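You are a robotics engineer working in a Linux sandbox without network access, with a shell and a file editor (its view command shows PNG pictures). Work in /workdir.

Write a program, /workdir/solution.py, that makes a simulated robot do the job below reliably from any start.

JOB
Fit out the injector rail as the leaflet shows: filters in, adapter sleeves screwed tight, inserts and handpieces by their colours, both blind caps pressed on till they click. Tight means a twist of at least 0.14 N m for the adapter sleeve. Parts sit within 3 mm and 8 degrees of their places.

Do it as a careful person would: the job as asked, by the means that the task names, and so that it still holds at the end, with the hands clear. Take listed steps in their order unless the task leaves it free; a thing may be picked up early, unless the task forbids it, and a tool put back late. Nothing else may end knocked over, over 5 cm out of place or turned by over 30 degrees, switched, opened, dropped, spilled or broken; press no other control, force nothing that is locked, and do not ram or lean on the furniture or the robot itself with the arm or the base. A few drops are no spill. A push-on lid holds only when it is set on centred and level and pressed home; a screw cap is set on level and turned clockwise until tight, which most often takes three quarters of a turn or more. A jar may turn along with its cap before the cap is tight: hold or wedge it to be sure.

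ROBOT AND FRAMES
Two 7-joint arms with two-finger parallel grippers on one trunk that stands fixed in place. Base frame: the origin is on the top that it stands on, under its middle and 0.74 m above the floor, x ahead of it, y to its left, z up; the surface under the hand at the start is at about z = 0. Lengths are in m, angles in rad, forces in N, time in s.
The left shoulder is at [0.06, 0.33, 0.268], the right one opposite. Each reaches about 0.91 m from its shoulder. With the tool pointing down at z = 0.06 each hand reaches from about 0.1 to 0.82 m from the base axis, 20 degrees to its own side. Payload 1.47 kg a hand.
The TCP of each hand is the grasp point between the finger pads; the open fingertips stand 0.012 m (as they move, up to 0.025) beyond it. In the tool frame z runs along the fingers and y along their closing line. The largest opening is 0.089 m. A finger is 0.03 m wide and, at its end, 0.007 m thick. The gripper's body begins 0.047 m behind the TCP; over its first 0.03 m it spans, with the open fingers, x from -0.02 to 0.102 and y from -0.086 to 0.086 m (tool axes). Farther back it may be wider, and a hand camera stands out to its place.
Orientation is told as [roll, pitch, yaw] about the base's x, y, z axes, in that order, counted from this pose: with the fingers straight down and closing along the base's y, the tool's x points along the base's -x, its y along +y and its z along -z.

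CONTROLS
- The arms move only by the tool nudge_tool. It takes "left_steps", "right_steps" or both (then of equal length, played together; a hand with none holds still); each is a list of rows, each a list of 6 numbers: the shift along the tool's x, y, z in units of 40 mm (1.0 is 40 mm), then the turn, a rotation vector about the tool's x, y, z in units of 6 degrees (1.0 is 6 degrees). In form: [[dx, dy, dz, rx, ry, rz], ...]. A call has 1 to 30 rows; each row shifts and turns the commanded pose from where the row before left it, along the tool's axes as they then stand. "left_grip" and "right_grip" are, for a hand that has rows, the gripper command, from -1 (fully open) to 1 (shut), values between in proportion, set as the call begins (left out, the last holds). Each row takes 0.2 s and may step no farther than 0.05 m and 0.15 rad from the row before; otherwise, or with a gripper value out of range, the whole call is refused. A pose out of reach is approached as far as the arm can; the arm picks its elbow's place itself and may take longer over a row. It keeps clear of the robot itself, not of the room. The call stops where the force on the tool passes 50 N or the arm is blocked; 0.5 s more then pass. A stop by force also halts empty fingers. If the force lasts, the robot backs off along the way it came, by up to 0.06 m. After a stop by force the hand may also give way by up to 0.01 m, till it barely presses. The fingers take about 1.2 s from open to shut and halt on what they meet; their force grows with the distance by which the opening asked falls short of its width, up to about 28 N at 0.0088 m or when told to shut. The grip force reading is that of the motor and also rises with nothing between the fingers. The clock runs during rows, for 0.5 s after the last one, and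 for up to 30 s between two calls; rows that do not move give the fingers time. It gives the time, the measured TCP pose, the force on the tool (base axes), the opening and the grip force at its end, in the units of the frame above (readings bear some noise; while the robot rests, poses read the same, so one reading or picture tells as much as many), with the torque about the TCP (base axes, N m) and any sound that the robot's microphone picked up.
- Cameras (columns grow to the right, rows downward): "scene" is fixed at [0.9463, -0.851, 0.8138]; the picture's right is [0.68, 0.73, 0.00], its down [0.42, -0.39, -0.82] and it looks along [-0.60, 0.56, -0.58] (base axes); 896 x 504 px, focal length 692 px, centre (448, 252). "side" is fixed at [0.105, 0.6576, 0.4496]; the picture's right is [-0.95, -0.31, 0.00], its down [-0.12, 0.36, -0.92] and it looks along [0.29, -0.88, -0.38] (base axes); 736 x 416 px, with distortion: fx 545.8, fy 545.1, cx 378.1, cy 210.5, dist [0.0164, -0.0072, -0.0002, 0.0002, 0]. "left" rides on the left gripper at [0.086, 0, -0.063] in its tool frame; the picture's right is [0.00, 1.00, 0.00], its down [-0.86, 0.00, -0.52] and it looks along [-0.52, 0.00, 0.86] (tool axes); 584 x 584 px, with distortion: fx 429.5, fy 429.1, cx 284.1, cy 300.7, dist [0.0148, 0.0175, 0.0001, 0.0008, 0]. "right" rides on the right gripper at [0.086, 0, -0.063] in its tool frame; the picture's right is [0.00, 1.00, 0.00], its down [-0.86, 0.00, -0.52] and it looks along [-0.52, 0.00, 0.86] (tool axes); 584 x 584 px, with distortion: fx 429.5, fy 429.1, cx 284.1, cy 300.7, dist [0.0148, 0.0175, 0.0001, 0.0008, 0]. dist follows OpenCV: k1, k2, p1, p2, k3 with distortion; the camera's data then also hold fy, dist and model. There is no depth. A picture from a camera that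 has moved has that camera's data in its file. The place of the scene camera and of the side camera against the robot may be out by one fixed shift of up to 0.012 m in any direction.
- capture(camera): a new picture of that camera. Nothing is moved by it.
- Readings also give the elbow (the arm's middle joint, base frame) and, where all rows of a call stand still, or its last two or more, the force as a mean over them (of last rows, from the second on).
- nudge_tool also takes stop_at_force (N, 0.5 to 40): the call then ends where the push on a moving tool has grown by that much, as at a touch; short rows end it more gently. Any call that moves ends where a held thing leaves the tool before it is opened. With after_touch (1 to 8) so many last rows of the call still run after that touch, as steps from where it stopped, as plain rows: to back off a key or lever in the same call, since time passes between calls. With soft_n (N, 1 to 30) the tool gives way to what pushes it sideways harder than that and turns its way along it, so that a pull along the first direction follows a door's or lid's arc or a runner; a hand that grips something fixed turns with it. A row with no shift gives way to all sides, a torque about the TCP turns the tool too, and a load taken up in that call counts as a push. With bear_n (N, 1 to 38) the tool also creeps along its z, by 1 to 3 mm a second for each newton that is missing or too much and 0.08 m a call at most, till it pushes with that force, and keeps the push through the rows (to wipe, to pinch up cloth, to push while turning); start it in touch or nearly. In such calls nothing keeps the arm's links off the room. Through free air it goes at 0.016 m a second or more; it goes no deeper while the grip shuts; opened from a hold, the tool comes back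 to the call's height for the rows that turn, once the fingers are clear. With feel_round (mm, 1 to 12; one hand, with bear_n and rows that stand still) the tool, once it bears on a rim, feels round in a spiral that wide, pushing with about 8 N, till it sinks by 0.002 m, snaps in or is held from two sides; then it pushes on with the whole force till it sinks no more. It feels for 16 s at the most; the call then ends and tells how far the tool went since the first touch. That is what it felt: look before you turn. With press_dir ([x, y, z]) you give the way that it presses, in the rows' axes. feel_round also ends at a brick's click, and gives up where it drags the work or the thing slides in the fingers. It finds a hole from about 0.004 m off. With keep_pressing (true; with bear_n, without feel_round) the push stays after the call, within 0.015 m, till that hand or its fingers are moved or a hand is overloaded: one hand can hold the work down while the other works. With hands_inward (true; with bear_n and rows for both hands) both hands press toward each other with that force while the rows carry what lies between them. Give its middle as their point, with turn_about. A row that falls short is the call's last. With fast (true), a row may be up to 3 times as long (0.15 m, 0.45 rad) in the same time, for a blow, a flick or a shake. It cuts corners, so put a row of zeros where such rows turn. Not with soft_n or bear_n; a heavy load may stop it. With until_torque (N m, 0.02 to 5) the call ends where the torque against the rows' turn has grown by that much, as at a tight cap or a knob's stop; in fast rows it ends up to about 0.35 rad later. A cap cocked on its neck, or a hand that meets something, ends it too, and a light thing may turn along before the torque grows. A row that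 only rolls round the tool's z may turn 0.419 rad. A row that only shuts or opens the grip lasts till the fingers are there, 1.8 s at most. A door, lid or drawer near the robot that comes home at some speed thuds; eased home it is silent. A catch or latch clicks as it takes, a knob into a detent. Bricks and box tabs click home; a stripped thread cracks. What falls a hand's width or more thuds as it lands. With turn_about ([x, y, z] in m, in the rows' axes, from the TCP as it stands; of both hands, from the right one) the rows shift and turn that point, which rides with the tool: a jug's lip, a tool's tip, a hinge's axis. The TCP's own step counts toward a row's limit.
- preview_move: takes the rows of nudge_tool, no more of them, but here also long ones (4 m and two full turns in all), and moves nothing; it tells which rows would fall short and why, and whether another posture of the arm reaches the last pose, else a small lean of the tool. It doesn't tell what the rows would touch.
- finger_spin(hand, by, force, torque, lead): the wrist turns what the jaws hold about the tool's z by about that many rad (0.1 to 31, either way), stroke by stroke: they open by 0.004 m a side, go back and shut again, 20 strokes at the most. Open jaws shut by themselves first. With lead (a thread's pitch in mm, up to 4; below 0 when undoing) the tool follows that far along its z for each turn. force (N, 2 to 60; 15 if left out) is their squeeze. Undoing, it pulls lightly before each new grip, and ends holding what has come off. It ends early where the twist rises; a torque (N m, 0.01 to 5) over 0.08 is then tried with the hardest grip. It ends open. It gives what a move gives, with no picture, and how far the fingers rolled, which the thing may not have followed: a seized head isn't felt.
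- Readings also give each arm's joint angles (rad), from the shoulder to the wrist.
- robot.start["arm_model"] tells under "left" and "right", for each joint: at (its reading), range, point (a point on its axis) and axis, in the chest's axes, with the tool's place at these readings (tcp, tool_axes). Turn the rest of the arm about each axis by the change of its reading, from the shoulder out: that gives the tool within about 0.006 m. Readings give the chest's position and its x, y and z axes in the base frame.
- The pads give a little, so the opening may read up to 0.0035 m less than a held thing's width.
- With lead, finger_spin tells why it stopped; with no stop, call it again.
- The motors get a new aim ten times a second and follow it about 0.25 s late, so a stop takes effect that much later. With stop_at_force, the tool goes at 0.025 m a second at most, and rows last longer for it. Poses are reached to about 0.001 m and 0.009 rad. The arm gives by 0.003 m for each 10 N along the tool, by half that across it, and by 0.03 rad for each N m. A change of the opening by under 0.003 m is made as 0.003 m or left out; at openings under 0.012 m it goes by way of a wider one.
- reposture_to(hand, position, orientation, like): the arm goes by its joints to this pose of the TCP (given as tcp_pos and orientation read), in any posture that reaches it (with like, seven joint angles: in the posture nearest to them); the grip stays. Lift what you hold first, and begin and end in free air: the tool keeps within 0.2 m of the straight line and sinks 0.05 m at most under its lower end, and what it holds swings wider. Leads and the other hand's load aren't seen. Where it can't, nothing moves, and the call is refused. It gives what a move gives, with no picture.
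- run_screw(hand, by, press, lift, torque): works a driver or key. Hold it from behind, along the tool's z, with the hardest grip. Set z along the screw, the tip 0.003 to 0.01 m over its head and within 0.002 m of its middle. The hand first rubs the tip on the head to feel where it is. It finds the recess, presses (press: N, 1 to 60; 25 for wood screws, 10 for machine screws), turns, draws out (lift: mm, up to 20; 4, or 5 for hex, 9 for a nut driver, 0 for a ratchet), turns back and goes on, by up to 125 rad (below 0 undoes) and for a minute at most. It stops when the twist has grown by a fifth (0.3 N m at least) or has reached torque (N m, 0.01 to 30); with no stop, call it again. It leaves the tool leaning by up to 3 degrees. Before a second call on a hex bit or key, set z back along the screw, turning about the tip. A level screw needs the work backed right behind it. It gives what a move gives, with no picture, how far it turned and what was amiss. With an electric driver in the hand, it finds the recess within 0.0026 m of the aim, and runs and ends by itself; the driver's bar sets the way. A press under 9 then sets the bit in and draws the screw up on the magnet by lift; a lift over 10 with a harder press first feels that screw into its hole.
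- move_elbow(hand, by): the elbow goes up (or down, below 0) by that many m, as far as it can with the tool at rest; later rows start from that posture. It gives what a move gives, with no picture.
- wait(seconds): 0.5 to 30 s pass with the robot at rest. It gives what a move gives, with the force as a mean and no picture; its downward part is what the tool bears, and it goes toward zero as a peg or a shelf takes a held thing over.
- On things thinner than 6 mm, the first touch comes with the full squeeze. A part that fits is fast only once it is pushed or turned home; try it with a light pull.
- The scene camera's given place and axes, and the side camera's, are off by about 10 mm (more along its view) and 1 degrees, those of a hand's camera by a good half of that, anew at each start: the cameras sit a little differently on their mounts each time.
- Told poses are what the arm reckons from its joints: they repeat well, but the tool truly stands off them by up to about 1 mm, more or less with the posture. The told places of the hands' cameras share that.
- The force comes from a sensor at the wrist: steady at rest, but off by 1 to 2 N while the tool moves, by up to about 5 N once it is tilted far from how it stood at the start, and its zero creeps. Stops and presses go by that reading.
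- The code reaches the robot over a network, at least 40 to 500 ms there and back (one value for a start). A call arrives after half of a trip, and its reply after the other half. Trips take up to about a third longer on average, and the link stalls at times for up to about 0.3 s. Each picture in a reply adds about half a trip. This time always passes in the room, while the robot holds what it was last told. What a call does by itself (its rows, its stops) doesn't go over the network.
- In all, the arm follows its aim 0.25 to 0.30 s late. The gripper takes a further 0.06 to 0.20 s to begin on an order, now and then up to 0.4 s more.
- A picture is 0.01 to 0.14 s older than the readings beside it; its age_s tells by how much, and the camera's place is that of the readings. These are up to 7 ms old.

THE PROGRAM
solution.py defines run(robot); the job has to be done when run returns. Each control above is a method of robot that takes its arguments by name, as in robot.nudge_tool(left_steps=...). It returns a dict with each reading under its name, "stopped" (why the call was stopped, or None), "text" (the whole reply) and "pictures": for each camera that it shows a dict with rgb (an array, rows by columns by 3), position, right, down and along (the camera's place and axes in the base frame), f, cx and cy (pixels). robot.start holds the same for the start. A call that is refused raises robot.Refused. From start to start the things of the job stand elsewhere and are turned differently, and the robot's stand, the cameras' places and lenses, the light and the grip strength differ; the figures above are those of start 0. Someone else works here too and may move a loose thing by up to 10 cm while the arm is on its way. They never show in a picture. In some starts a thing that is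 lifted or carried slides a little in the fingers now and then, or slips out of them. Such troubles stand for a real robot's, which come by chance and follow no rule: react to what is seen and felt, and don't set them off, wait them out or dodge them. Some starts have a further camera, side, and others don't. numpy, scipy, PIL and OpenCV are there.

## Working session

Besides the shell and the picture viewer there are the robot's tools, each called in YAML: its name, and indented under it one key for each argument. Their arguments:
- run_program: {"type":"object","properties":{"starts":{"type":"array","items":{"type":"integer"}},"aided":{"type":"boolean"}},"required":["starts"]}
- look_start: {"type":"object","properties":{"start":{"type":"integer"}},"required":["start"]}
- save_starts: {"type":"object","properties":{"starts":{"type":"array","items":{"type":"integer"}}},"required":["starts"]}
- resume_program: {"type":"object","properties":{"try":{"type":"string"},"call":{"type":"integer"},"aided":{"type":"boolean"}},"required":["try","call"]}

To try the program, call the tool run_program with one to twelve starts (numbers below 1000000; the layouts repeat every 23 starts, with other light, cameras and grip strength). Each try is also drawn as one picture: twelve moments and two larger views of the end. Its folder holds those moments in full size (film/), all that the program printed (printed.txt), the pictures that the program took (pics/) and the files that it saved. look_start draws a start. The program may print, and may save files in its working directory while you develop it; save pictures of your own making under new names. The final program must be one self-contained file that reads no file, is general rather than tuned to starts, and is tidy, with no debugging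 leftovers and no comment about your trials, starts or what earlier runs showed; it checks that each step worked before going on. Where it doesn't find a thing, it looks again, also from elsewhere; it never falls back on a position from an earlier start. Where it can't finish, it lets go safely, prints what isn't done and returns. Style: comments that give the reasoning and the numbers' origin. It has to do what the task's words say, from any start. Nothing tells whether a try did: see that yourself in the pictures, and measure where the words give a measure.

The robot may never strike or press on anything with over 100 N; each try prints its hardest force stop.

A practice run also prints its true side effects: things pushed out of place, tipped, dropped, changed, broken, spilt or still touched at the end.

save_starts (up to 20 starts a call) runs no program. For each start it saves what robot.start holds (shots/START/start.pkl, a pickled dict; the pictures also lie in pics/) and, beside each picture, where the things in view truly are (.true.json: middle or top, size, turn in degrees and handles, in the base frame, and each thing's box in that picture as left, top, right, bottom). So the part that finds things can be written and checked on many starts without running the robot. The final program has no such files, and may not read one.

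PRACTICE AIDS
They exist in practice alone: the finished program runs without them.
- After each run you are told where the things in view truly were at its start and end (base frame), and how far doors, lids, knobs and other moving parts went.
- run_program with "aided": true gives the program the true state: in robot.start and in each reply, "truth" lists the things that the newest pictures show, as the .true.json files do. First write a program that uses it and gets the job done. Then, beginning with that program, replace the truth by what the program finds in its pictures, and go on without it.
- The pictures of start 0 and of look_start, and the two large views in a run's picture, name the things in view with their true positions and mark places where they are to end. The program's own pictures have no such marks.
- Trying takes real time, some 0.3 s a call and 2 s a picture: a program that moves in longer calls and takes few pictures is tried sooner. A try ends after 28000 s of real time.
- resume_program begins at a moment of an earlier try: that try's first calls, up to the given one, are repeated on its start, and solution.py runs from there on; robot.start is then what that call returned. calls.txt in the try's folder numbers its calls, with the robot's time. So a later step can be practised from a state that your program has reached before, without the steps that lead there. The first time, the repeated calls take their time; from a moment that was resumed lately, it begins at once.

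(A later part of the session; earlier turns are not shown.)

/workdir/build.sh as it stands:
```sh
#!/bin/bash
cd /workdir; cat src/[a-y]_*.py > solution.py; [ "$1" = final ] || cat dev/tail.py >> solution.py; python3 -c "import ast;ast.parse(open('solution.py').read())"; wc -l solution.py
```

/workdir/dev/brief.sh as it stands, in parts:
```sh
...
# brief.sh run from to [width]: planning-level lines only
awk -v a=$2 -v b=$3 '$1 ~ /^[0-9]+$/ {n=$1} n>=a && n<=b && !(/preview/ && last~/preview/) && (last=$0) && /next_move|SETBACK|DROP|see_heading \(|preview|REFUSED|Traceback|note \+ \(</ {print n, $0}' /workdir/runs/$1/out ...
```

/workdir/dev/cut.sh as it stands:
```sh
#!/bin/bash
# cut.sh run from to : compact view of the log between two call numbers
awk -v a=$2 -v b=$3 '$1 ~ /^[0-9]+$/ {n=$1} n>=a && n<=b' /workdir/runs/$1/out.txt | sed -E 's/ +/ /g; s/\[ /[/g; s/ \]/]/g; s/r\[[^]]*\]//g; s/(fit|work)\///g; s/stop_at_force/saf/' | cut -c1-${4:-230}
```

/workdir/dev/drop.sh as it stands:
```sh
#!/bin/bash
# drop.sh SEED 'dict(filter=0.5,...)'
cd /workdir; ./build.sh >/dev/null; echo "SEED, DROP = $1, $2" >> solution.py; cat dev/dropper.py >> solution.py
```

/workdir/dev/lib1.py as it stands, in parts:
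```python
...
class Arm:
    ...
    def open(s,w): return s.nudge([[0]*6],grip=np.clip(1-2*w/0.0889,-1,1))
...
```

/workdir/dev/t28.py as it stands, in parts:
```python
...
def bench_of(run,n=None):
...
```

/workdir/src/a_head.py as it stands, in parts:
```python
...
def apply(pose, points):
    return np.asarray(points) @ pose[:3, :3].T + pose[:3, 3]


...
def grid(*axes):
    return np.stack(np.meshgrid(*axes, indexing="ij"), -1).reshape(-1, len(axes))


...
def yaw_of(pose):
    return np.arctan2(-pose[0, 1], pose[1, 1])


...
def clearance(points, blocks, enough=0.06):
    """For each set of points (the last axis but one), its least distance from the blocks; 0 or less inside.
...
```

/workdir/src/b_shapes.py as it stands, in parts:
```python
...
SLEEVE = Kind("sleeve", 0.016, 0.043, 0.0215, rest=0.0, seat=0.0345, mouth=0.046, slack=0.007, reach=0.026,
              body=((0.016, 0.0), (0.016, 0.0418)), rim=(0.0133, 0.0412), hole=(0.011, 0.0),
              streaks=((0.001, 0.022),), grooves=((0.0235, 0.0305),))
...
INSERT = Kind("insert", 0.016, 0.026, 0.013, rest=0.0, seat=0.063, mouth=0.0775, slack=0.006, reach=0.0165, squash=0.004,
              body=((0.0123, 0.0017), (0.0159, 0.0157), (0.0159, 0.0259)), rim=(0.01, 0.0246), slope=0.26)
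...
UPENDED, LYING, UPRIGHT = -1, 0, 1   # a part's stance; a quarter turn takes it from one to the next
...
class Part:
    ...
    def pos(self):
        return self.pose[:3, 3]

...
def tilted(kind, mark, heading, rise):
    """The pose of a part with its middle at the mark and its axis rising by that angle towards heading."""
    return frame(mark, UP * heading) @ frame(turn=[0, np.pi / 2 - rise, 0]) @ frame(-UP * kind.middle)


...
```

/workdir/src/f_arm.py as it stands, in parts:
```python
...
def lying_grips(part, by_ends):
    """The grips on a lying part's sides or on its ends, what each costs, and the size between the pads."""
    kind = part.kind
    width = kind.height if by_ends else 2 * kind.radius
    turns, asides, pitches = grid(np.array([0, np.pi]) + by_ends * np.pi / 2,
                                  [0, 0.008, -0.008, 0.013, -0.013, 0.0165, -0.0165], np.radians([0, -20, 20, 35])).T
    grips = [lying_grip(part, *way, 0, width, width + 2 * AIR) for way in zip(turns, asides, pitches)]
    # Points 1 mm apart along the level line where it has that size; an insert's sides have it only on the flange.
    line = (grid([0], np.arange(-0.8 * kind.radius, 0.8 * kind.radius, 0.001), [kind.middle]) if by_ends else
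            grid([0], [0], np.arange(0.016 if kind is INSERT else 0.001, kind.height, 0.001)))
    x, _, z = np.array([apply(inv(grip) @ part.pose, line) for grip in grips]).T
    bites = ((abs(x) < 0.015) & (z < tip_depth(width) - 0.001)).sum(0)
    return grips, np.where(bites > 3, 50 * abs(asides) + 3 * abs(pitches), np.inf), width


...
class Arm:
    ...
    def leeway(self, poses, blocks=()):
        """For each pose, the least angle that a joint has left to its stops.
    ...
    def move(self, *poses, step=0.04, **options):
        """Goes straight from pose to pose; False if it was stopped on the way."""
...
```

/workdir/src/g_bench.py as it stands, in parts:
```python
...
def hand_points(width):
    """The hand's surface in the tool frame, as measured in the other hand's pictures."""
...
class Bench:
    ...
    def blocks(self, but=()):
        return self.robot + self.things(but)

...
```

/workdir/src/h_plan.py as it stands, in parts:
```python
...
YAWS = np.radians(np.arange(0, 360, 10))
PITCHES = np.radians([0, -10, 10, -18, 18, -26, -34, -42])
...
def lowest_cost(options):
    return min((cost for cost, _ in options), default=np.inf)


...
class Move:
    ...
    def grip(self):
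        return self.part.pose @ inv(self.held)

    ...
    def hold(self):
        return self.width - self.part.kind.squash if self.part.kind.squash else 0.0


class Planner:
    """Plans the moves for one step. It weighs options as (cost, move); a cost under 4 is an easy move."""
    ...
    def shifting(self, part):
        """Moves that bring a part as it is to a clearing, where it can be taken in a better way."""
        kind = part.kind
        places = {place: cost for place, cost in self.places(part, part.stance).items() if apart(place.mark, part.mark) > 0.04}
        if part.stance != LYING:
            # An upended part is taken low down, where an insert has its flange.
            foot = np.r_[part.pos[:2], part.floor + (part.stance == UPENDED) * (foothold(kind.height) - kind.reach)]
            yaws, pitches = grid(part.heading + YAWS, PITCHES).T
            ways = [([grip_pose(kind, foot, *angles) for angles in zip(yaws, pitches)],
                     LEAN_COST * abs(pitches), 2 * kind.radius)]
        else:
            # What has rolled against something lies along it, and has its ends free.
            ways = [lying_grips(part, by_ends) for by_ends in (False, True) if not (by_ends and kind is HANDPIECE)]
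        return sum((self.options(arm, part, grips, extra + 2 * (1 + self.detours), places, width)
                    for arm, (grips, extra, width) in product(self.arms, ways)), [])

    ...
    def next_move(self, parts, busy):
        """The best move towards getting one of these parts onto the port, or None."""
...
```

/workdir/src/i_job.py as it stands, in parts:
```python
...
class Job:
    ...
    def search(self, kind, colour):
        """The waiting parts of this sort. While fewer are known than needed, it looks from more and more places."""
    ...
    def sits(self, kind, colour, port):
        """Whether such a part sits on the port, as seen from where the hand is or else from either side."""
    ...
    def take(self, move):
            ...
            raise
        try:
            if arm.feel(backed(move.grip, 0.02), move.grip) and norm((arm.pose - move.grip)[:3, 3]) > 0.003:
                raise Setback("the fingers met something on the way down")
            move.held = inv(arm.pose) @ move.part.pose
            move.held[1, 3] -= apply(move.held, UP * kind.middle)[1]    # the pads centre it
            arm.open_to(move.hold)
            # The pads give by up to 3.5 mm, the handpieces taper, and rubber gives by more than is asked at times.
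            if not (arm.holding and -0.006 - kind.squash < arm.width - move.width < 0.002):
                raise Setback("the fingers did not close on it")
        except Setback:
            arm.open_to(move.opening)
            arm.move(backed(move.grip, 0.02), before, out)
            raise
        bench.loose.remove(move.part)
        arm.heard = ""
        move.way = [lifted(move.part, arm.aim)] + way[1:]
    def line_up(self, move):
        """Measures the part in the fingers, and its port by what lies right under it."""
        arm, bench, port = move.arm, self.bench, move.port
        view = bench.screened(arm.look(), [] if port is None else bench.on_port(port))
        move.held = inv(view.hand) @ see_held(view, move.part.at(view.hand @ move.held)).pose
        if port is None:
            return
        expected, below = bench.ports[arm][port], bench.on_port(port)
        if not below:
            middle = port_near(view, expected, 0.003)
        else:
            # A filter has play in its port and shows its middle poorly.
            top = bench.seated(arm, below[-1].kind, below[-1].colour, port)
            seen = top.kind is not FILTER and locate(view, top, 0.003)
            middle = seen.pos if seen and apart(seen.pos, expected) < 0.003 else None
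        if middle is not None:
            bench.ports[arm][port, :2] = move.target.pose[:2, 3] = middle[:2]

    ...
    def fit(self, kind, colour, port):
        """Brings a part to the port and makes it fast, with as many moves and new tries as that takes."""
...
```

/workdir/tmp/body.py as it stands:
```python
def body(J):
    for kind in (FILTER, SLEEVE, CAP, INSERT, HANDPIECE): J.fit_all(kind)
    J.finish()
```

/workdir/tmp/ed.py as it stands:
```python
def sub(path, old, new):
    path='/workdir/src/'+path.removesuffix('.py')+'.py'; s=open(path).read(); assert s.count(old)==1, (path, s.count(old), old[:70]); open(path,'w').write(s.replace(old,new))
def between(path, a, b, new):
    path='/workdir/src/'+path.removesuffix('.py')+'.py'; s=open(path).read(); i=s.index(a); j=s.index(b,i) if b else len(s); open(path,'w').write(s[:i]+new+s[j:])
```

```bash
cd /workdir && grep -c "sits.*False" runs/0{26,28,30,31,33,34,35}_*/out.txt 2>/dev/null | grep -v ":0"; dev/cut.sh 035_start131 488 512 170 | grep -v "look . pose"| head -34; echo; dev/cut.sh 035_start130 822 846 170 | grep -v "look . pose"
```

```text
runs/026_start120/out.txt:1
runs/033_start118/out.txt:3
runs/033_start122/out.txt:1
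runs/033_start126/out.txt:1
runs/033_start128/out.txt:1
runs/034_start118/out.txt:1
runs/034_start122/out.txt:1
runs/035_start118/out.txt:2
runs/035_start129/out.txt:1
runs/035_start131/out.txt:1
488 1574s r take/_go2/go {'saf': 10} [0.2056 -0.4136 0.0823] w 0.0461 0.0 F [1.4 -0.9 -1.] q7 0.0 
 locate (view <blue insert [0.1879 -0.4031 0.] 0.91> 0.0140) -> <blue insert [0.1877 -0.4036 0.] 1.00> 0.1s
 locate (view <blue insert [0.1879 -0.4031 0.013] 0.00 ^h-180 t-90> 0.0140) -> None 0.0s
490 1578s r take/feel {'saf': 4.0} [0.1941 -0.4076 0.0425] w 0.0461 0.0 F [1.7 -0.9 -0.7] q7 0.0 
491 1580s r transfer/take/open_to {'right_grip': 0.37} [0.1943 -0.4079 0.0432] w 0.0294 1.7 F [1.6 -0.7 -1.1] q7 0.0 stopped in row 1 (right hand): the held thing left th
 take -> None 2.0s
492 1581s r transfer/_go2/go [0.1942 -0.4077 0.0478] w 0.0304 5.1 F [1. -1. -0.4] q7 0.0 stopped in row 1 (right hand): the held thing left the tool; the commanded pose i
493 1583s r attempt/transfer/open_to {'right_grip': 0.37} [0.1945 -0.4078 0.0481] w 0.0275 3.2 F [1.7 -0.8 -1.1] q7 0.0 
494 1584s r put_back/feel {'saf': 4.0} [0.1948 -0.4078 0.0454] w 0.0272 2.6 F [1.3 -0.8 -0.8] q7 0.0 stopped in row 3 (right hand): the force on the tool changed by as mu
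495 1586s r put_back/let_go/open_to {'right_grip': -0.03} [0.1947 -0.407 0.0456] w 0.0461 0.0 F [1.5 -0.6 -0.7] q7 0.0 
496 1587s r put_back/let_go [0.2059 -0.4139 0.0854] w 0.0461 0.2 F [1.5 -0.9 -0.8] q7 0.0 
497 1589s r transfer/put_back [0.2457 -0.4367 0.2285] w 0.0461 0.2 F [1.5 -0.7 -1.] q7 0.0 
 put_back -> None 0.0s
 transfer SETBACK the right arm did not get through: stopped in row 1 (right hand): the held thing left the tool; the commanded pose is now the measured one
 search -> (<blue insert [0.1877 -0.4036 0.] 1.00>) 0.0s
 next_move ( (<blue insert [0.1877 -0.4036 0.] 1.00>) right) -> Move(right <blue insert [0.1877 -0.4036 0.] 1.00> y-160p-18r-0 -> <blue insert [0.2647 -0.1097 0.063] 0.00
498 1593s r take/bring/rise [0.2455 -0.4369 0.3299] w 0.0461 0.1 F [1.4 -0.8 -0.9] q7 0.0 
499 1595s r transfer/take/bring/reposture [0.2383 -0.3853 0.3302] w 0.0461 0.1 F [1.5 -1.1 -0.8] q7 -0.7 
 note + () - () 1.3s
502 1598s r transfer/take/open_to {'right_grip': -0.03} [0.2384 -0.3855 0.3303] w 0.0461 0.1 F [1.5 -0.9 -0.4] q7 -0.7 
503 1604s r take/_go2/go {'saf': 10} [0.2387 -0.3855 0.1854] w 0.0461 0.0 F [1.5 -0.8 -0.8] q7 -0.6 
504 1610s r take/_go2/go {'saf': 10} [0.207 -0.3961 0.0826] w 0.0461 0.0 F [1.8 -1.1 -0.7] q7 -0.6 
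 locate (view <blue insert [0.1877 -0.4036 0.] 1.00> 0.0140) -> <blue insert [0.1868 -0.4029 0.] 1.00> 0.0s
 locate (view <blue insert [0.1877 -0.4036 0.013] 0.00 ^h-180 t-90> 0.0140) -> None 0.0s
506 1614s r take/feel {'saf': 4.0} [0.1944 -0.4001 0.0428] w 0.0461 0.1 F [1.7 -0.6 -0.7] q7 -0.6 
507 1615s r transfer/take/open_to {'right_grip': 0.37} [0.1948 -0.4 0.0431] w 0.0282 2.7 F [1.5 -0.4 -0.2] q7 -0.6 
 take -> None 1.7s
508 1616s r transfer/_go2/go [0.1944 -0.3998 0.0476] w 0.0282 2.5 F [1.9 -1. -1.] q7 -0.6 
509 1622s r transfer/_go2/go [0.2684 -0.1024 0.175] w 0.0282 2.8 F [1.4 -0.8 -0.5] q7 -0.4 
 see_held (view <blue insert [0.265 -0.1099 0.1322] 0.00>) -> <blue insert [0.265 -0.1099 0.1322] 0.00> 0.1s
 locate (view <sleeve [0.2647 -0.1097 0.0345] 0.00> 0.0030) -> <sleeve [0.2649 -0.1099 0.0345] 0.45> 0.0s
511 1624s r set_in/_go2/go [0.2689 -0.103 0.1761] w 0.0282 2.8 F [1.4 -0.9 -0.5] q7 -0.4 
512 1629s r set_in/feel {'saf': 4.0} [0.2691 -0.103 0.1049] w 0.0317 8.5 F [1.8 -0.5 -0.6] q7 -0.3 stopped in row 19 (right hand): the force on the tool changed by as muc
 set_in -> None 0.2s

822 1976s r take/_go2/go [0.308 -0.4602 0.0812] w 0.0461 0.0 F [0.1 0.1 0.4] q7 0.4 
 locate (view <green insert [0.3086 -0.4605 0.] 1.00> 0.0080) -> <green insert [0.3093 -0.4615 0.] 1.00> 0.0s
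824 1980s r take/feel {'saf': 4.0} [0.3095 -0.4617 0.042] w 0.0461 0.0 F [0. 0.1 0.4] q7 0.4 
825 1981s r transfer/take/open_to {'right_grip': 0.37} [0.3096 -0.4618 0.042] w 0.0272 2.9 F [-0.7 0.5 3.] q7 0.4 
 take -> None 2.0s
826 1982s r transfer/_go2/go [0.3093 -0.4617 0.0457] w 0.0272 2.9 F [-0.1 0.1 -0.1] q7 0.4 
827 1988s r transfer/_go2/go [0.2646 -0.1703 0.1741] w 0.0272 2.8 F [0. 0. 0.3] q7 1.1 
 see_held (view <green insert [0.2646 -0.17 0.132] 0.00>) -> <green insert [0.2646 -0.17 0.132] 0.00> 0.1s
 locate (view <sleeve [0.2646 -0.17 0.0345] 0.00> 0.0030) -> <sleeve [0.2659 -0.1708 0.0345] 0.67> 0.0s
829 1990s r set_in/_go2/go [0.2659 -0.1714 0.175] w 0.0272 2.6 F [0. -0.3 0.1] q7 1.1 
830 1994s r set_in/feel {'saf': 4.0} [0.266 -0.1708 0.1173] w 0.0272 2.9 F [-0.3 -0.1 0.2] q7 1.1 stopped in row 17 (right hand): the force on the tool changed by as much
831 1996s r set_in/_go2/go [0.2666 -0.1714 0.1754] w 0.0272 3.0 F [0.1 0. 0.1] q7 1.1 
 see_held (view <green insert [0.2664 -0.1713 0.1332] 0.00>) -> <green insert [0.2664 -0.1713 0.1332] 0.00> 0.1s
 locate (view <sleeve [0.2659 -0.1708 0.0345] 0.00> 0.0030) -> <sleeve [0.2656 -0.1706 0.0345] 0.67> 0.0s
833 1998s r set_in/_go2/go [0.2665 -0.1714 0.1749] w 0.0272 3.4 F [0.2 0.1 0.1] q7 1.1 
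834 2002s r set_in/feel {'saf': 4.0} [0.2657 -0.171 0.1147] w 0.0272 3.3 F [0. 0. 0.1] q7 1.1 stopped in row 18 (right hand): the force on the tool changed by as much as 
835 2004s r transfer/set_in/press {'bear_n': 8, 'feel_round': 4} [0.2659 -0.1703 0.1081] w 0.0272 2.7 F [-0.5 0.3 0.4] q7 1.1 stopped in row 5 (right hand): the held thin
 set_in -> None 0.6s
 transfer -> None 2.6s
836 2005s r attempt/fasten/let_go/open_to {'right_grip': -0.03} [0.2658 -0.1703 0.1081] w 0.0461 0.0 F [0. 0.1 0.4] q7 1.1 
837 2007s r attempt/fasten/let_go [0.2662 -0.1706 0.1478] w 0.0461 0.0 F [0. 0.3 0.] q7 1.1 
838 2008s r fasten/press_on/open_to {'right_grip': 1.0} [0.2662 -0.1705 0.148] w 0.0 22.1 F [0.1 0.2 0.] q7 1.1 
839 2010s r press_on/_go2/go [0.2655 -0.1706 0.1436] w 0.0 21.6 F [0.1 -0.1 0.3] q7 1.1 
840 2012s r press_on/feel {'saf': 4.0} [0.2649 -0.1702 0.1269] w 0.0 22.0 F [0.1 0.2 0.3] q7 1.1 stopped in row 6 (right hand): the force on the tool changed by as much a
841 2014s r fasten/press_on/press {'bear_n': 15} [0.2657 -0.17 0.1131] w 0.0 21.4 F [-4.1 -3.8 12.8] q7 1.1 
842 2015s r fasten/press_on [0.2652 -0.1713 0.1307] w 0.0 22.6 F [0.4 -0.2 0.5] q7 1.1 
843 2017s r press_on/feel {'saf': 4.0} [0.2657 -0.1712 0.1131] w 0.0 21.9 F [0.4 0.4 0.8] q7 1.1 stopped in row 5 (right hand): the force on the tool changed by as much a
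844 2018s r fasten/press_on [0.265 -0.1706 0.1629] w 0.0 22.1 F [-0.1 0.2 0.2] q7 1.1 
845 2020s r fasten/press_on/open_to {'right_grip': -0.03} [0.2651 -0.1704 0.1628] w 0.0463 0.1 F [0.3 0. 0.1] q7 1.1 
 press_on -> -0.0002 0.0s
 locate (view <green insert [0.2656 -0.1706 0.063] 0.00> 0.0040) -> <green insert [0.2653 -0.1698 0.063] 1.00> 0.0s
 sits ( insert green 3) -> True 0.2s
 fit ( insert green 3) -> None 3.4s
 search -> (<red handpiece [0.3841 -0.3885 0.006] 0.78 h-0 t90>) 0.0s
 next_move ( (<red handpiece [0.3841 -0.3885 0.006] 0.78 h-0 t90>) right) -> Move(right <red handpiece [0.3841 -0.3885 0.006] 0.78 h-0 t90> y-150p0r0 -> <red handpiece [0
```

```bash
cd /workdir && dev/cut.sh 035_start118 410 600 250 | grep "next_move\|locate\|take/feel\|_grip': 0.[345]\|SETBACK\|transfer/_go2\|transfer/feel" | grep -v "transfer SETBACK" | sed -E 's/next_move.*-> Move/Move/; s/q7.*//' | cut -c1-190 | head -70
```

```text
 Move(right <yellow insert [0.2532 -0.6969 0.013] 1.00 ^h100 t-90> y100p52r-0 -> <yellow insert [0.245 -0.4998 0.016] 0.00 ~h80 t0> y80p-38r0 w 0.032 hover 0.055) 0.6s
 take SETBACK the right arm can't reach all of the way
 Move(right <yellow insert [0.2532 -0.6969 0.013] 1.00 ^h100 t-90> y-120p0r0 -> <yellow insert [0.3845 -0.2196 0.013] 0.00 ^h80 t-90> y-140p0r0 w 0.032 hover 0.055) 1.7s
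 locate (view <yellow insert [0.2532 -0.6969 0.013] 1.00 ^h100 t-90> 0.0140) -> <yellow insert [0.2541 -0.6966 0.013] 1.00 ^h100 t-90> 0.0s
 locate (view <yellow insert [0.2532 -0.6969 0.] 0.00> 0.0140) -> None 0.0s
437 1176s r take/feel {'saf': 4.0} [0.2541 -0.6964 0.0277] w 0.0461 0.0 F [-0.4 0. -0.2] 
438 1178s r transfer/take/open_to {'right_grip': 0.37} [0.2541 -0.6963 0.0278] w 0.0291 1.6 F [-0.2 0.1 -0.1] 
439 1180s r transfer/_go2/go [0.254 -0.6961 0.0323] w 0.0291 1.8 F [-0.2 0.2 -0.3] 
440 1186s r transfer/_go2/go [0.3853 -0.2195 0.0826] w 0.0285 1.5 F [-0.3 0.1 -0.2] 
 Move(left <yellow insert [0.3845 -0.2196 0.013] 0.00 ^h70 t-90> y70p52r-0 -> <yellow insert [0.3842 -0.0596 0.016] 0.00 ~h80 t0> y80p-38r-0 w 0.032 hover 0.055) 0.8s
 locate (view <yellow insert [0.3845 -0.2196 0.013] 0.00 ^h70 t-90> 0.0140) -> <yellow insert [0.3865 -0.2201 0.013] 1.00 ^h70 t-90> 0.0s
 locate (view <yellow insert [0.3845 -0.2196 0.] 0.00> 0.0140) -> None 0.1s
454 1224s l take/feel {'saf': 4.0} [0.3924 -0.2029 0.031] w 0.0456 0.1 F [1.4 0.7 -1.5] 
455 1226s l transfer/take/open_to {'left_grip': 0.37} [0.3928 -0.2026 0.0313] w 0.028 1.0 F [1.3 1.2 0.7] 
456 1227s l transfer/_go2/go [0.3929 -0.2029 0.0357] w 0.0275 0.1 F [1.3 1. -0.9] 
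457 1232s l transfer/_go2/go [0.3813 -0.0774 0.0895] w 0.0275 0.1 F [-0.4 -0.2 -1.4] 
458 1234s l attempt/transfer/open_to {'left_grip': 0.37} [0.3813 -0.0772 0.0892] w 0.0275 0.0 F [-0.5 -0.1 -1.4] 
 Move(left <yellow insert [0.3857 -0.2205 0.013] 0.96 ^h70 t-90> y70p52r-0 -> <yellow insert [0.3842 -0.0596 0.016] 0.00 ~h80 t0> y80p-38r-0 w 0.032 hover 0.055) 0.8s
 locate (view <yellow insert [0.3857 -0.2205 0.013] 0.96 ^h70 t-90> 0.0140) -> <yellow insert [0.3857 -0.2209 0.013] 0.98 ^h70 t-90> 0.0s
 locate (view <yellow insert [0.3857 -0.2205 0.] 0.00> 0.0140) -> None 0.1s
471 1280s l take/feel {'saf': 4.0} [0.3919 -0.2034 0.0306] w 0.0456 0.1 F [1.4 0.7 -1.1] 
472 1282s l transfer/take/open_to {'left_grip': 0.37} [0.3921 -0.2034 0.0309] w 0.028 0.0 F [1.7 0.8 -0.4] 
 take SETBACK the fingers did not close on it
 Move(left <yellow insert [0.3857 -0.2209 0.013] 0.98 ^h100 t-90> y-80p-35r0 -> <yellow insert [0.3842 -0.0596 0.016] 0.00 ~h80 t0> y-100p55r-0 w 0.032 hover 0.055) 0.9s
 locate (view <yellow insert [0.3857 -0.2209 0.013] 0.98 ^h100 t-90> 0.0140) -> <yellow insert [0.3858 -0.2218 0.013] 0.64 ^h100 t-90> 0.0s
 locate (view <yellow insert [0.3857 -0.2209 0.] 0.00> 0.0140) -> None 0.0s
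483 1314s l take/feel {'saf': 4.0} [0.3836 -0.2056 0.0325] w 0.0461 0.1 F [0.5 0.6 -1.3] 
484 1316s l transfer/take/open_to {'left_grip': 0.37} [0.3831 -0.2059 0.033] w 0.028 0.7 F [0.5 0.5 -1.2] 
485 1317s l transfer/_go2/go [0.3829 -0.2056 0.0379] w 0.028 0.1 F [0.6 0.7 -1.2] 
486 1322s l transfer/_go2/go [0.3807 -0.0787 0.0881] w 0.028 0.0 F [-0.6 -0.4 -1.2] 
487 1323s l attempt/transfer/open_to {'left_grip': 0.37} [0.3806 -0.0787 0.0881] w 0.028 0.1 F [-0.6 -0.5 -1.3] 
 Move(left <yellow insert [0.3858 -0.2218 0.013] 0.98 ^h70 t-90> y-110p-35r-0 -> <yellow insert [0.3842 -0.0596 0.016] 0.00 ~h80 t0> y-100p55r0 w 0.032 hover 0.055) 0.9s
 locate (view <yellow insert [0.3858 -0.2218 0.013] 0.98 ^h70 t-90> 0.0140) -> <yellow insert [0.3863 -0.2219 0.013] 0.68 ^h70 t-90> 0.0s
 locate (view <yellow insert [0.3858 -0.2218 0.] 0.00> 0.0140) -> None 0.1s
500 1376s l take/feel {'saf': 4.0} [0.3923 -0.2071 0.0334] w 0.0464 0.0 F [1.1 0.7 -1.4] 
501 1378s l transfer/take/open_to {'left_grip': 0.37} [0.3925 -0.2068 0.0332] w 0.0285 0.1 F [1.2 0.6 -1.3] 
 take SETBACK the fingers did not close on it
 Move(left <yellow insert [0.3863 -0.2219 0.013] 0.68 ^h70 t-90> y70p52r-0 -> <yellow insert [0.3842 -0.0596 0.016] 0.00 ~h80 t0> y80p-38r-0 w 0.032 hover 0.055) 3.3s
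 locate (view <yellow insert [0.3863 -0.2219 0.013] 0.68 ^h70 t-90> 0.0140) -> <yellow insert [0.386 -0.2226 0.013] 1.00 ^h70 t-90> 0.0s
 locate (view <yellow insert [0.3863 -0.2219 0.] 0.00> 0.0140) -> None 0.1s
512 1414s l take/feel {'saf': 4.0} [0.3924 -0.204 0.0305] w 0.0464 0.0 F [1.4 0.9 -1.2] 
513 1416s l transfer/take/open_to {'left_grip': 0.37} [0.3931 -0.2047 0.0309] w 0.0285 0.4 F [1.6 0.9 -1.2] 
 take SETBACK the fingers did not close on it
 Move(right <yellow insert [0.386 -0.2226 0.013] 1.00 ^h70 t-90> y140p0r0 -> <yellow insert [0.3844 -0.1396 0.013] 0.00 ^h80 t-90> y150p0r0 w 0.032 hover 0.055) 3.3s
 locate (view <yellow insert [0.386 -0.2226 0.013] 1.00 ^h70 t-90> 0.0140) -> <yellow insert [0.3859 -0.2236 0.013] 1.00 ^h70 t-90> 0.0s
 locate (view <yellow insert [0.386 -0.2226 0.] 0.00> 0.0140) -> None 0.1s
557 1610s r take/feel {'saf': 4.0} [0.3859 -0.2236 0.0276] w 0.0456 0.1 F [-0.3 0.1 0.2] 
558 1612s r transfer/take/open_to {'right_grip': 0.37} [0.386 -0.2236 0.0279] w 0.0285 2.3 F [-0.2 0.1 0.7] 
559 1613s r transfer/_go2/go [0.3865 -0.2231 0.033] w 0.0285 2.6 F [-0.3 -0.1 -0.2] 
560 1618s r transfer/_go2/go [0.3848 -0.1395 0.0828] w 0.0285 1.8 F [-0.3 0.1 -0.2] 
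 Move(left <yellow insert [0.3844 -0.1396 0.013] 0.00 ^h110 t-90> y110p52r-0 -> <yellow insert [0.3844 -0.1396 0.016] 0.00 ~h-80 t0> y-80p-38r0 w 0.032 hover 0.055) 3.6s
 locate (view <yellow insert [0.3844 -0.1396 0.013] 0.00 ^h110 t-90> 0.0140) -> <yellow insert [0.3856 -0.1399 0.013] 0.98 ^h110 t-90> 0.0s
 locate (view <yellow insert [0.3844 -0.1396 0.] 0.00> 0.0140) -> None 0.1s
574 1661s l take/feel {'saf': 4.0} [0.3793 -0.1219 0.0306] w 0.0464 0.0 F [0.3 0.5 -0.9] 
575 1663s l transfer/take/open_to {'left_grip': 0.37} [0.3793 -0.1218 0.0307] w 0.028 1.5 F [0.3 0.9 -1.] 
576 1664s l transfer/_go2/go [0.3794 -0.1214 0.0356] w 0.028 0.7 F [0.1 0.5 -1.3] 
577 1667s l transfer/_go2/go [0.3502 -0.0402 0.1191] w 0.028 0.9 F [-0.3 0.3 -1.] 
578 1671s l transfer/_go2/go [0.3344 -0.0774 0.0888] w 0.028 0.8 F [0.9 1.1 -1.3] 
579 1672s l attempt/transfer/open_to {'left_grip': 0.37} [0.335 -0.0771 0.088] w 0.028 1.0 F [0.9 0.9 -1.2] 
 Move(left <yellow insert [0.3856 -0.1399 0.013] 0.98 ^h70 t-90> y-110p-35r-0 -> <yellow insert [0.3842 -0.0596 0.016] 0.00 ~h80 t0> y-100p55r0 w 0.032 hover 0.055) 3.5s
 locate (view <yellow insert [0.3856 -0.1399 0.013] 0.98 ^h70 t-90> 0.0140) -> None 0.0s
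 locate (view <yellow insert [0.3856 -0.1399 0.] 0.00> 0.0140) -> None 0.1s
 take SETBACK it is not where it was
 Move(right <yellow insert [0.3696 -0.0912 0.016] 0.83 ~h-146 t15> y-146p0r-0 -> <yellow insert [0.3842 -0.0196 0.016] 0.00 ~h120 t0> y120p15r-0 w 0.032 hover 0.055) 2.5s
```

```bash
cd /workdir/tmp && python3 - <<'EOF'
from ed import *
sub('h_plan','''        return self.width - self.part.kind.squash if self.part.kind.squash else 0.0
''','''        """The opening that is asked for. An upended insert is held by its stem, which is 0.007 slimmer."""
        slimmer = 0.007 * (self.part.kind is INSERT and self.part.stance == UPENDED)
        return self.width - slimmer - self.part.kind.squash if self.part.kind.squash else 0.0
''')
sub('i_job','''-0.006 - kind.squash < arm.width - move.width < 0.002):''','''(move.hold or move.width) - 0.006 < arm.width < move.width + 0.002):''')
between('h_plan','''            # An upended part is taken low down''','''            ways = [([grip_pose''','''            foot, (yaws, pitches) = np.r_[part.pos[:2], part.floor], grid(part.heading + YAWS, PITCHES).T
''')
sub('f_arm','''np.radians([0, -20, 20, 35])).T''','''np.radians([0, -20, 20, -35, 35])).T''')
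EOF
cd ../dev; cat > t87.py <<'EOF'
from t28 import *
for run,n,kind,col,xy,h,port in (('035_start130',7,SLEEVE,'',(0.1205,-0.2545),-8,4),('035_start131',11,INSERT,'green',(0.144,-0.474),-148,3)):
    J,B=bench_of(run,n); B.loose=[p for p in B.loose if (p.kind,p.colour)!=(kind,col)]
    p=Part(kind,col,tilted(kind,[*xy,0.016],np.radians(h),kind.slope)); B.loose.append(p)
    P=Planner(J.arms[1:],B,port); m=P.next_move([p],J.arms[1])
    print(run,m and (m.width,np.degrees(yaw_of(m.grip)),np.degrees(np.arcsin(m.grip[2,:2])),m.target.mark,lowest_cost(P.shifting(p))))
    if not m:
        for e in (0,1):
            g,c,w=lying_grips(p,e); print(np.round(J.arms[1].leeway(g),2).reshape(2,7,5)[:,0], np.round(clearance(np.array([apply(x,hand_points(w+0.014)) for x in g]),B.blocks([p]))*1e3).reshape(2,7,5)[:,0])
EOF
python3 t87.py; timeout 500 python3 t85.py c 160; ls ../tmp/*body* ../tmp/b[0-9]*.py 2>/dev/null | head
```

```text
035_start130 (0.043, np.float64(-98.00000000000003), array([-35.,  -0.]), array([ 0.2247, -0.4994,  0.016 ]), np.float64(5.144301329162959))
035_start131 (0.032, np.float64(31.99999999999999), array([-35.,  -0.]), array([0.1442, 0.0198, 0.013 ]), np.float64(3.8525616708592176))
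cap | 13 | of | 160 | 16:(0.231,-0.198) s-1 h-0 room0 | 58:(0.213,-0.286) s-1 h-0 room4 | 73:(0.298,-0.437) s1 h61 room3 | 82:(0.338,-0.430) s-1 h-0 room6 | 87:(0.218,-0.218) s-1 h-0 room14 | 96:(0.234,-0.333) s1 h-22 room7 | 118:(0.304,-0.225) s0 h56 room1 | 121:(0.222,-0.229) s0 h-64 room6 | 123:(0.347,-0.372) s0 h-93 room1 | 135:(0.208,-0.363) s0 h-179 room1 | 145:(0.218,-0.293) s-1 h-0 room7 | 154:(0.228,-0.224) s0 h-45 room1 | 157:(0.230,-0.311) s0 h-101 room1
../tmp/b1.py
../tmp/b2.py
../tmp/b3.py
../tmp/body.py
../tmp/body2.py
../tmp/body3.py
../tmp/body4.py
```

```bash
cd /workdir && cat tmp/body4.py; dev/cut.sh 035_start118 398 416 130 | grep "^[0-9]" ; dev/cut.sh 035_start130 386 392 130| grep "^[0-9]"; cat > tmp/body5.py <<'EOF'
def body(J):
    B = J.bench; J.arm = J.arms[1]
    B.loose = [p for p in B.loose if str(p) != 'yellow insert']; B.fallen.add(INSERT)
    J.fit(INSERT, 'yellow', 4); print(len(J.done))
EOF
python3 dev/resume.py 035_start118 13 tmp/body5.py
```

```text
def body(J):
    J.arm = min(J.arms, key=lambda a: a.pose[2, 3])
    J.fit(HANDPIECE, 'red', 1)
398 1084s r transfer/_go2/go [0.239 -0.4849 0.0468] w 0.0285 1.7 F [-0.3 0.2 -0.4] q7 2.1 
399 1086s r transfer/_go2/go [0.2625 -0.4498 0.1741] w 0.0285 1.6 F [-0.2 0.3 -0.4] q7 2.1 
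400 1087s r transfer/_go2 {'right_grip': 0.15} [0.2787 -0.4128 0.1739] w 0.0384 0.0 F [-0.4 0. -0.3] q7 2.1 thud
401 1089s r attempt/transfer/_go2 [0.2786 -0.4131 0.1739] w 0.0384 0.0 F [-0.3 0.1 -0.3] q7 2.1 
402 1090s r attempt/transfer/open_to {'right_grip': 0.37} [0.2794 -0.4126 0.1739] w 0.0285 0.0 F [-0.4 0.1 -0.3] q7 2.1 
403 1092s r attempt/transfer/open_to {'right_grip': -0.03} [0.2794 -0.4126 0.1739] w 0.0464 0.1 F [-0.4 0. -0.2] q7 2.1 
404 1093s r see_to_port/bring/rise [0.2789 -0.4128 0.3301] w 0.0464 0.1 F [0. 0.4 -0.1] q7 2.1 
405 1095s r attempt/see_to_port/bring/reposture [0.265 -0.2297 0.3301] w 0.0464 0.0 F [-0.2 0. -0.3] q7 2.4 
406 1097s r see_to_port/_go2/go [0.2651 -0.2304 0.1439] w 0.0464 0.0 F [-0.3 0.2 -0.2] q7 2.4 
407 1098s r see_to_port/press_on/open_to {'right_grip': 1.0} [0.265 -0.2303 0.1439] w 0.0 21.6 F [-0.3 0.1 -0.3] q7 2.4 
408 1099s r press_on/_go2/go [0.265 -0.2303 0.1439] w 0.0 22.0 F [-0.3 0.1 -0.2] q7 2.4 
409 1102s r press_on/feel {'saf': 4.0} [0.2649 -0.2305 0.1089] w 0.0 22.1 F [-0.2 0.2 -0.2] q7 2.4 
410 1103s r see_to_port/press_on [0.2645 -0.2307 0.1632] w 0.0 22.0 F [0.1 0.4 -0.3] q7 2.4 
411 1105s r see_to_port/press_on/open_to {'right_grip': -0.03} [0.2647 -0.2306 0.1632] w 0.0461 0.0 F [-0.3 0.3 -0.2] q7 2.4 
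412 1107s r look_from/bring/rise [0.2641 -0.2303 0.33] w 0.0461 0.1 F [-0.2 0.2 -0.1] q7 2.4 
413 1109s r search/look_from/bring/reposture [0.3216 -0.378 0.3285] w 0.0461 0.0 F [0. 0.2 -0.3] q7 2.1 
414 1110s r search/look_from/open_to {'right_grip': -1.0} [0.3212 -0.3774 0.3285] w 0.0883 0.0 F [0.1 0.3 -0.2] q7 2.1 
415 look r pose-aim [0.1 0.1 0.] [1. 2. 0.]
416 1119s r search/look_from/bring/reposture [0.2262 -0.3647 0.328] w 0.0883 0.0 F [-0.2 0.4 -0.2] q7 2.0 
386 1186s r fasten/press_on/open_to {'right_grip': 1.0} [0.2653 -0.17 0.1331] w 0.0 22.7 F [0.2 0.4 0.1] q7 2.0 
387 1188s r press_on/_go2/go [0.2641 -0.1699 0.1309] w 0.0 22.5 F [0.4 0.6 0.2] q7 2.0 
388 1190s r press_on/feel {'saf': 4.0} [0.2639 -0.1698 0.1016] w 0.0 22.3 F [0.3 0.2 1.2] q7 2.0 stopped in row 9 (right hand): th
389 1192s r fasten/press_on [0.2644 -0.17 0.1523] w 0.0 22.4 F [0.2 0.6 0.1] q7 2.0 
390 1193s r fasten/press_on/open_to {'right_grip': -0.03} [0.2644 -0.17 0.1519] w 0.0456 0.2 F [0.2 0.6 0.1] q7 2.0 
391 look r pose-aim [0. -0.2 0.1] [-3. -4. 1.]
392 1197s r bring/park/rise [0.2646 -0.1707 0.3296] w 0.0456 0.1 F [0.2 0.5 0.] q7 2.0 
call 387
```

resume_program:
  try: "035_start118"
  call: 412

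```text
start 118: the program ran to its end; ended at 1449 s after 116 calls; force stops 0; side effects: none; picture: runs/036_start118/film.png
truly, at the start (base frame, m): ceramic filter middle [0.395, 0.201, 0.016], turned -90.0 degrees; red insert middle [0.299, -0.383, 0.013], turned -89.0 degrees; red-banded handpiece middle [0.382, -0.389, 0.063], turned -180.0 degrees; ceramic filter middle [0.395, 0.157, 0.016], turned -90.0 degrees; blue insert middle [0.233, -0.336, 0.013], turned -114.0 degrees; blue-banded handpiece middle [0.382, -0.493, 0.066], turned -180.0 degrees; ceramic filter middle [0.395, 0.113, 0.016], turned -90.0 degrees; green insert middle [0.2, -0.396, 0.013], turned -80.0 degrees; green-banded handpiece middle [0.385, -0.337, 0.066], turned -180.0 degrees; ceramic filter middle [0.395, 0.069, 0.016], turned -90.0 degrees; yellow insert middle [0.24, -0.485, 0.013], turned -51.0 degrees; yellow-banded handpiece middle [0.382, -0.441, 0.06], turned -180.0 degrees; adapter sleeve middle [0.185, 0.144, 0.022], turned -96.0 degrees; adapter sleeve middle [0.247, 0.107, 0.022], turned -82.0 degrees; adapter sleeve middle [0.355, -0.011, 0.022], turned -78.0 degrees; adapter sleeve middle [0.313, 0.213, 0.022], turned -73.0 degrees
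truly, at the end (base frame, m): ceramic filter middle [0.265, -0.23, 0.046], turned -90.0 degrees; red insert middle [0.265, -0.05, 0.076], turned -129.0 degrees; red-banded handpiece middle [0.382, -0.389, 0.063], turned -180.0 degrees; ceramic filter middle [0.265, -0.05, 0.046], turned -90.0 degrees; blue insert middle [0.265, -0.11, 0.076], turned -73.0 degrees; blue-banded handpiece middle [0.382, -0.493, 0.066], turned -180.0 degrees; ceramic filter middle [0.265, -0.11, 0.046], turned -90.0 degrees; green insert middle [0.265, -0.17, 0.076], turned 0.0 degrees; green-banded handpiece middle [0.385, -0.337, 0.066], turned -180.0 degrees; ceramic filter middle [0.265, -0.17, 0.046], turned -90.0 degrees; yellow insert middle [0.265, -0.23, 0.076], turned -55.0 degrees; yellow-banded handpiece middle [0.382, -0.441, 0.06], turned -180.0 degrees; adapter sleeve middle [0.265, -0.23, 0.056], turned -55.0 degrees; adapter sleeve middle [0.265, -0.11, 0.056], turned -82.0 degrees; adapter sleeve middle [0.265, -0.05, 0.056], turned -77.0 degrees; adapter sleeve middle [0.265, -0.17, 0.056], turned -73.0 degrees
yellow insert: the right arm can't reach all of the way
14
```

```bash
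cd /workdir; dev/cut.sh 036_start118 0 600 250 | grep "next_move\|locate\|take/feel\|_grip': 0.[345]\|SETBACK\|transfer/go\|set_down/feel" | grep -v "transfer SETBACK\|None" | sed -E 's/next_move.*-> Move/Move/; s/q7.*//' | cut -c1-170 | head -70
```

```text
 Move(right <yellow insert [0.2535 -0.6967 0.013] 0.98 ^h100 t-90> y100p52r-0 -> <yellow insert [0.245 -0.4998 0.016] 0.00 ~h80 t0> y80p-38r0 w 0.032 hover 0.055) 0.6s
 take SETBACK the right arm can't reach all of the way
 Move(right <yellow insert [0.2535 -0.6967 0.013] 0.98 ^h100 t-90> y-120p0r0 -> <yellow insert [0.3845 -0.2196 0.013] 0.00 ^h80 t-90> y-140p0r0 w 0.032 hover 0.055) 1.8s
 locate (view <yellow insert [0.2535 -0.6967 0.013] 0.98 ^h100 t-90> 0.0140) -> <yellow insert [0.2539 -0.6967 0.013] 1.00 ^h100 t-90> 0.0s
44 1275s r take/feel {'saf': 4.0} [0.2547 -0.6968 0.0408] w 0.0461 0.1 F [-0.3 0.1 0.] 
45 1276s r transfer/take/open_to {'right_grip': 0.53} [0.2548 -0.6968 0.0421] w 0.0224 1.7 F [-0.1 -0.1 0.4] 
46 1277s r transfer/go [0.2545 -0.6968 0.0461] w 0.0224 2.1 F [0. 0.1 -0.1] 
47 1284s r transfer/go [0.3852 -0.2196 0.0966] w 0.0224 2.1 F [-0.2 0. -0.2] 
49 1289s r transfer/set_down/feel {'saf': 4.0} [0.3859 -0.2192 0.0367] w 0.0224 2.6 F [-0.2 0.2 -0.2] 
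 Move(left <yellow insert [0.3845 -0.2196 0.013] 0.00 ^h70 t-90> y70p52r-0 -> <yellow insert [0.3842 -0.0596 0.016] 0.00 ~h80 t0> y80p-38r-0 w 0.032 hover 0.055) 0.8s
 locate (view <yellow insert [0.3845 -0.2196 0.013] 0.00 ^h70 t-90> 0.0140) -> <yellow insert [0.3863 -0.2195 0.013] 0.98 ^h70 t-90> 0.0s
61 1323s l take/feel {'saf': 4.0} [0.3927 -0.2027 0.0307] w 0.0461 0.1 F [1.4 0.7 -1.4] 
62 1325s l transfer/take/open_to {'left_grip': 0.53} [0.393 -0.2025 0.0312] w 0.0232 4.4 F [1.7 1.1 0.2] 
63 1326s l transfer/go [0.3927 -0.2025 0.0352] w 0.0232 4.7 F [1.6 1.1 -1.3] 
64 1331s l transfer/go [0.3813 -0.0774 0.0892] w 0.0232 5.3 F [-0.3 -0.1 -1.5] 
66 1336s l transfer/set_down/feel {'saf': 4.0} [0.3814 -0.0777 0.0357] w 0.0232 4.7 F [-0.4 -0.2 -1.5] 
 Move(left <yellow insert [0.3842 -0.0596 0.016] 0.00 ~h80 t0> y80p52r-0 -> <yellow insert [0.3842 -0.0596 0.] 0.00> y80p-38r-0 w 0.032 hover 0.055) 1.1s
 locate (view <yellow insert [0.3842 -0.0596 0.016] 0.00 ~h80 t0> 0.0140) -> <yellow insert [0.3814 -0.0597 0.016] 0.81 ~h79 t15> 0.2s
 locate (view <yellow insert [0.3842 -0.0596 0.016] 0.00 ~h-100 t0> 0.0140) -> <yellow insert [0.3822 -0.0551 0.016] 0.64 ~h-101 t-2> 0.4s
77 1366s l take/feel {'saf': 4.0} [0.3845 -0.0463 0.0371] w 0.0456 0.1 F [0.9 0.9 -1.2] 
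78 1368s l transfer/take/open_to {'left_grip': 0.37} [0.3846 -0.0461 0.0372] w 0.0285 1.7 F [1.2 1. -0.9] 
79 1369s l transfer/go [0.384 -0.0457 0.0421] w 0.0285 1.0 F [1. 0.8 -1.7] 
80 1374s l transfer/go [0.3814 -0.0769 0.0868] w 0.0285 1.5 F [-0.5 -0.2 -1.7] 
83 1380s l transfer/set_down/feel {'saf': 4.0} [0.382 -0.0772 0.0286] w 0.0285 2.2 F [-0.1 -0.3 1.] 
 Move(right <yellow insert [0.3842 -0.0596 0.] 0.00> y130p0r0 -> <yellow insert [0.2648 -0.2303 0.063] 0.00> y130p0r0 w 0.032 hover 0.070) 0.3s
 locate (view <yellow insert [0.3842 -0.0596 0.] 0.00> 0.0140) -> <yellow insert [0.3857 -0.0568 0.] 0.98> 0.0s
95 1410s r take/feel {'saf': 4.0} [0.3864 -0.0565 0.0412] w 0.0461 0.2 F [0. 0. 0.] 
96 1412s r transfer/take/open_to {'right_grip': 0.37} [0.3865 -0.0564 0.0416] w 0.0288 1.9 F [-0.1 -0.1 0.8] 
97 1412s r transfer/go [0.3862 -0.0566 0.0464] w 0.0288 1.9 F [-0.2 -0.1 -0.3] 
98 1418s r transfer/go [0.2654 -0.23 0.1735] w 0.0288 1.4 F [-0.1 0.2 -0.1] 
 locate (view <sleeve [0.2648 -0.2303 0.0345] 0.00> 0.0030) -> <sleeve [0.2655 -0.2315 0.0345] 0.62> 0.0s
 locate (view <sleeve [0.2655 -0.2315 0.0345] 0.00> 0.0030) -> <sleeve [0.2654 -0.2313 0.0345] 0.54> 0.0s
 locate (view <yellow insert [0.2654 -0.2313 0.063] 0.00> 0.0040) -> <yellow insert [0.2652 -0.2305 0.063] 1.00> 0.0s
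```

```bash
cd /workdir/tmp && python3 - <<'EOF'
from ed import *
between('h_plan','''        """The opening that is asked for.''','''

class Planner''','''        """The opening that is asked for. Of a fallen insert the pads may catch only the stem, which is 0.025 thick."""
        kind = self.part.kind
        width = 0.025 if kind is INSERT and self.part.stance != UPRIGHT else self.width
        return width - kind.squash if kind.squash else 0.0
''')
EOF
cd ..; cat > dev/t88.py <<'EOF'
import re,glob,numpy as np
rows=[]
num=lambda s:np.array([float(x) for x in s.split()])
for f in sorted(glob.glob('/workdir/runs/0[23]*/out.txt')):
    L=[];feels=0
    for l in open(f):
        if 'take ->' in l: L=[];feels=0
        m=re.search(r'locate \(view <sleeve \[([^]]*)\] 0.00> 0.0030\) -> (<sleeve \[([^]]*)\] ([0-9.]+)|None)',l)
        if m: L.append((num(m[1]),num(m[3]) if m[3] else None,float(m[4] or 0)))
        if 'set_in/feel' in l: feels+=1
        m=re.search(r'locate \(view <\w+ insert \[[^]]*\] 0.00> 0.0040\) -> <\w+ insert \[([^]]*)\]',l)
        if m and L:
            t=num(m[1]); e,s,sc=L[0]; s=e if s is None else s
            rows.append((np.linalg.norm((e-t)[:2]),np.linalg.norm((s-t)[:2]),np.linalg.norm(((e+s)/2-t)[:2]),sc,feels,np.linalg.norm((e-s)[:2]))); L=[]
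R=np.array(rows); print(len(R),'rms prior/seen/mean',np.sqrt((R[:,:3]**2).mean(0))*1e3,'p95',np.percentile(R[:,:3],95,axis=0)*1e3,'attempts',np.bincount(R[:,4].astype(int)))
for k in (1,2): print(k,(R[np.minimum(R[:,4],2)==k].mean(0)*[1e3,1e3,1e3,1,1,1e3]).round(2))
EOF
python3 dev/t88.py
```

```text
118 rms prior/seen/mean [0.79196174 0.78686247 0.6660184 ] p95 [1.27687338 1.3892444  1.08166538] attempts [ 0  0  1  0  0  0  0  0  0  0  0  5 11 17 17 19 15 15 13  2  2  1]
1 [nan nan nan nan nan nan]
2 [ 0.67  0.65  0.56  0.66 14.92  0.71]/workdir/dev/t88.py:16: RuntimeWarning: Mean of empty slice.
  for k in (1,2): print(k,(R[np.minimum(R[:,4],2)==k].mean(0)*[1e3,1e3,1e3,1,1,1e3]).round(2))
numpy/_core/_methods.py:136: RuntimeWarning: invalid value encountered in divide
  ret = um.true_divide(
```

```bash
cd /workdir && sed -i "s/if 'take ->' in l/if re.search(r'take +->',l)/" dev/t88.py && python3 dev/t88.py; cd tmp; python3 - <<'EOF'
from ed import *
sub('i_job','''            # A filter has play in its port and shows its middle poorly.
''','''            # A filter has play in its port, so it tells nothing; the others count as far as their outline fits.
''')
sub('i_job','''            middle = seen.pos if seen and apart''','''            middle = expected + seen.score * (seen.pos - expected) if seen and apart''')
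EOF
cd ..; awk 'length>130 {print FILENAME": "FNR": "length}' src/*.py; dev/drop.sh 12 'dict(filter=0.1,sleeve=0.3,cap=0.2,insert=0.3,handpiece=0.5)'
```

```text
118 rms prior/seen/mean [0.79196174 0.78686247 0.6660184 ] p95 [1.27687338 1.3892444  1.08166538] attempts [ 0 79 37  2]
1 [0.69 0.54 0.54 0.67 1.   0.6 ]
2 [0.64 0.89 0.62 0.65 2.05 0.91]
```

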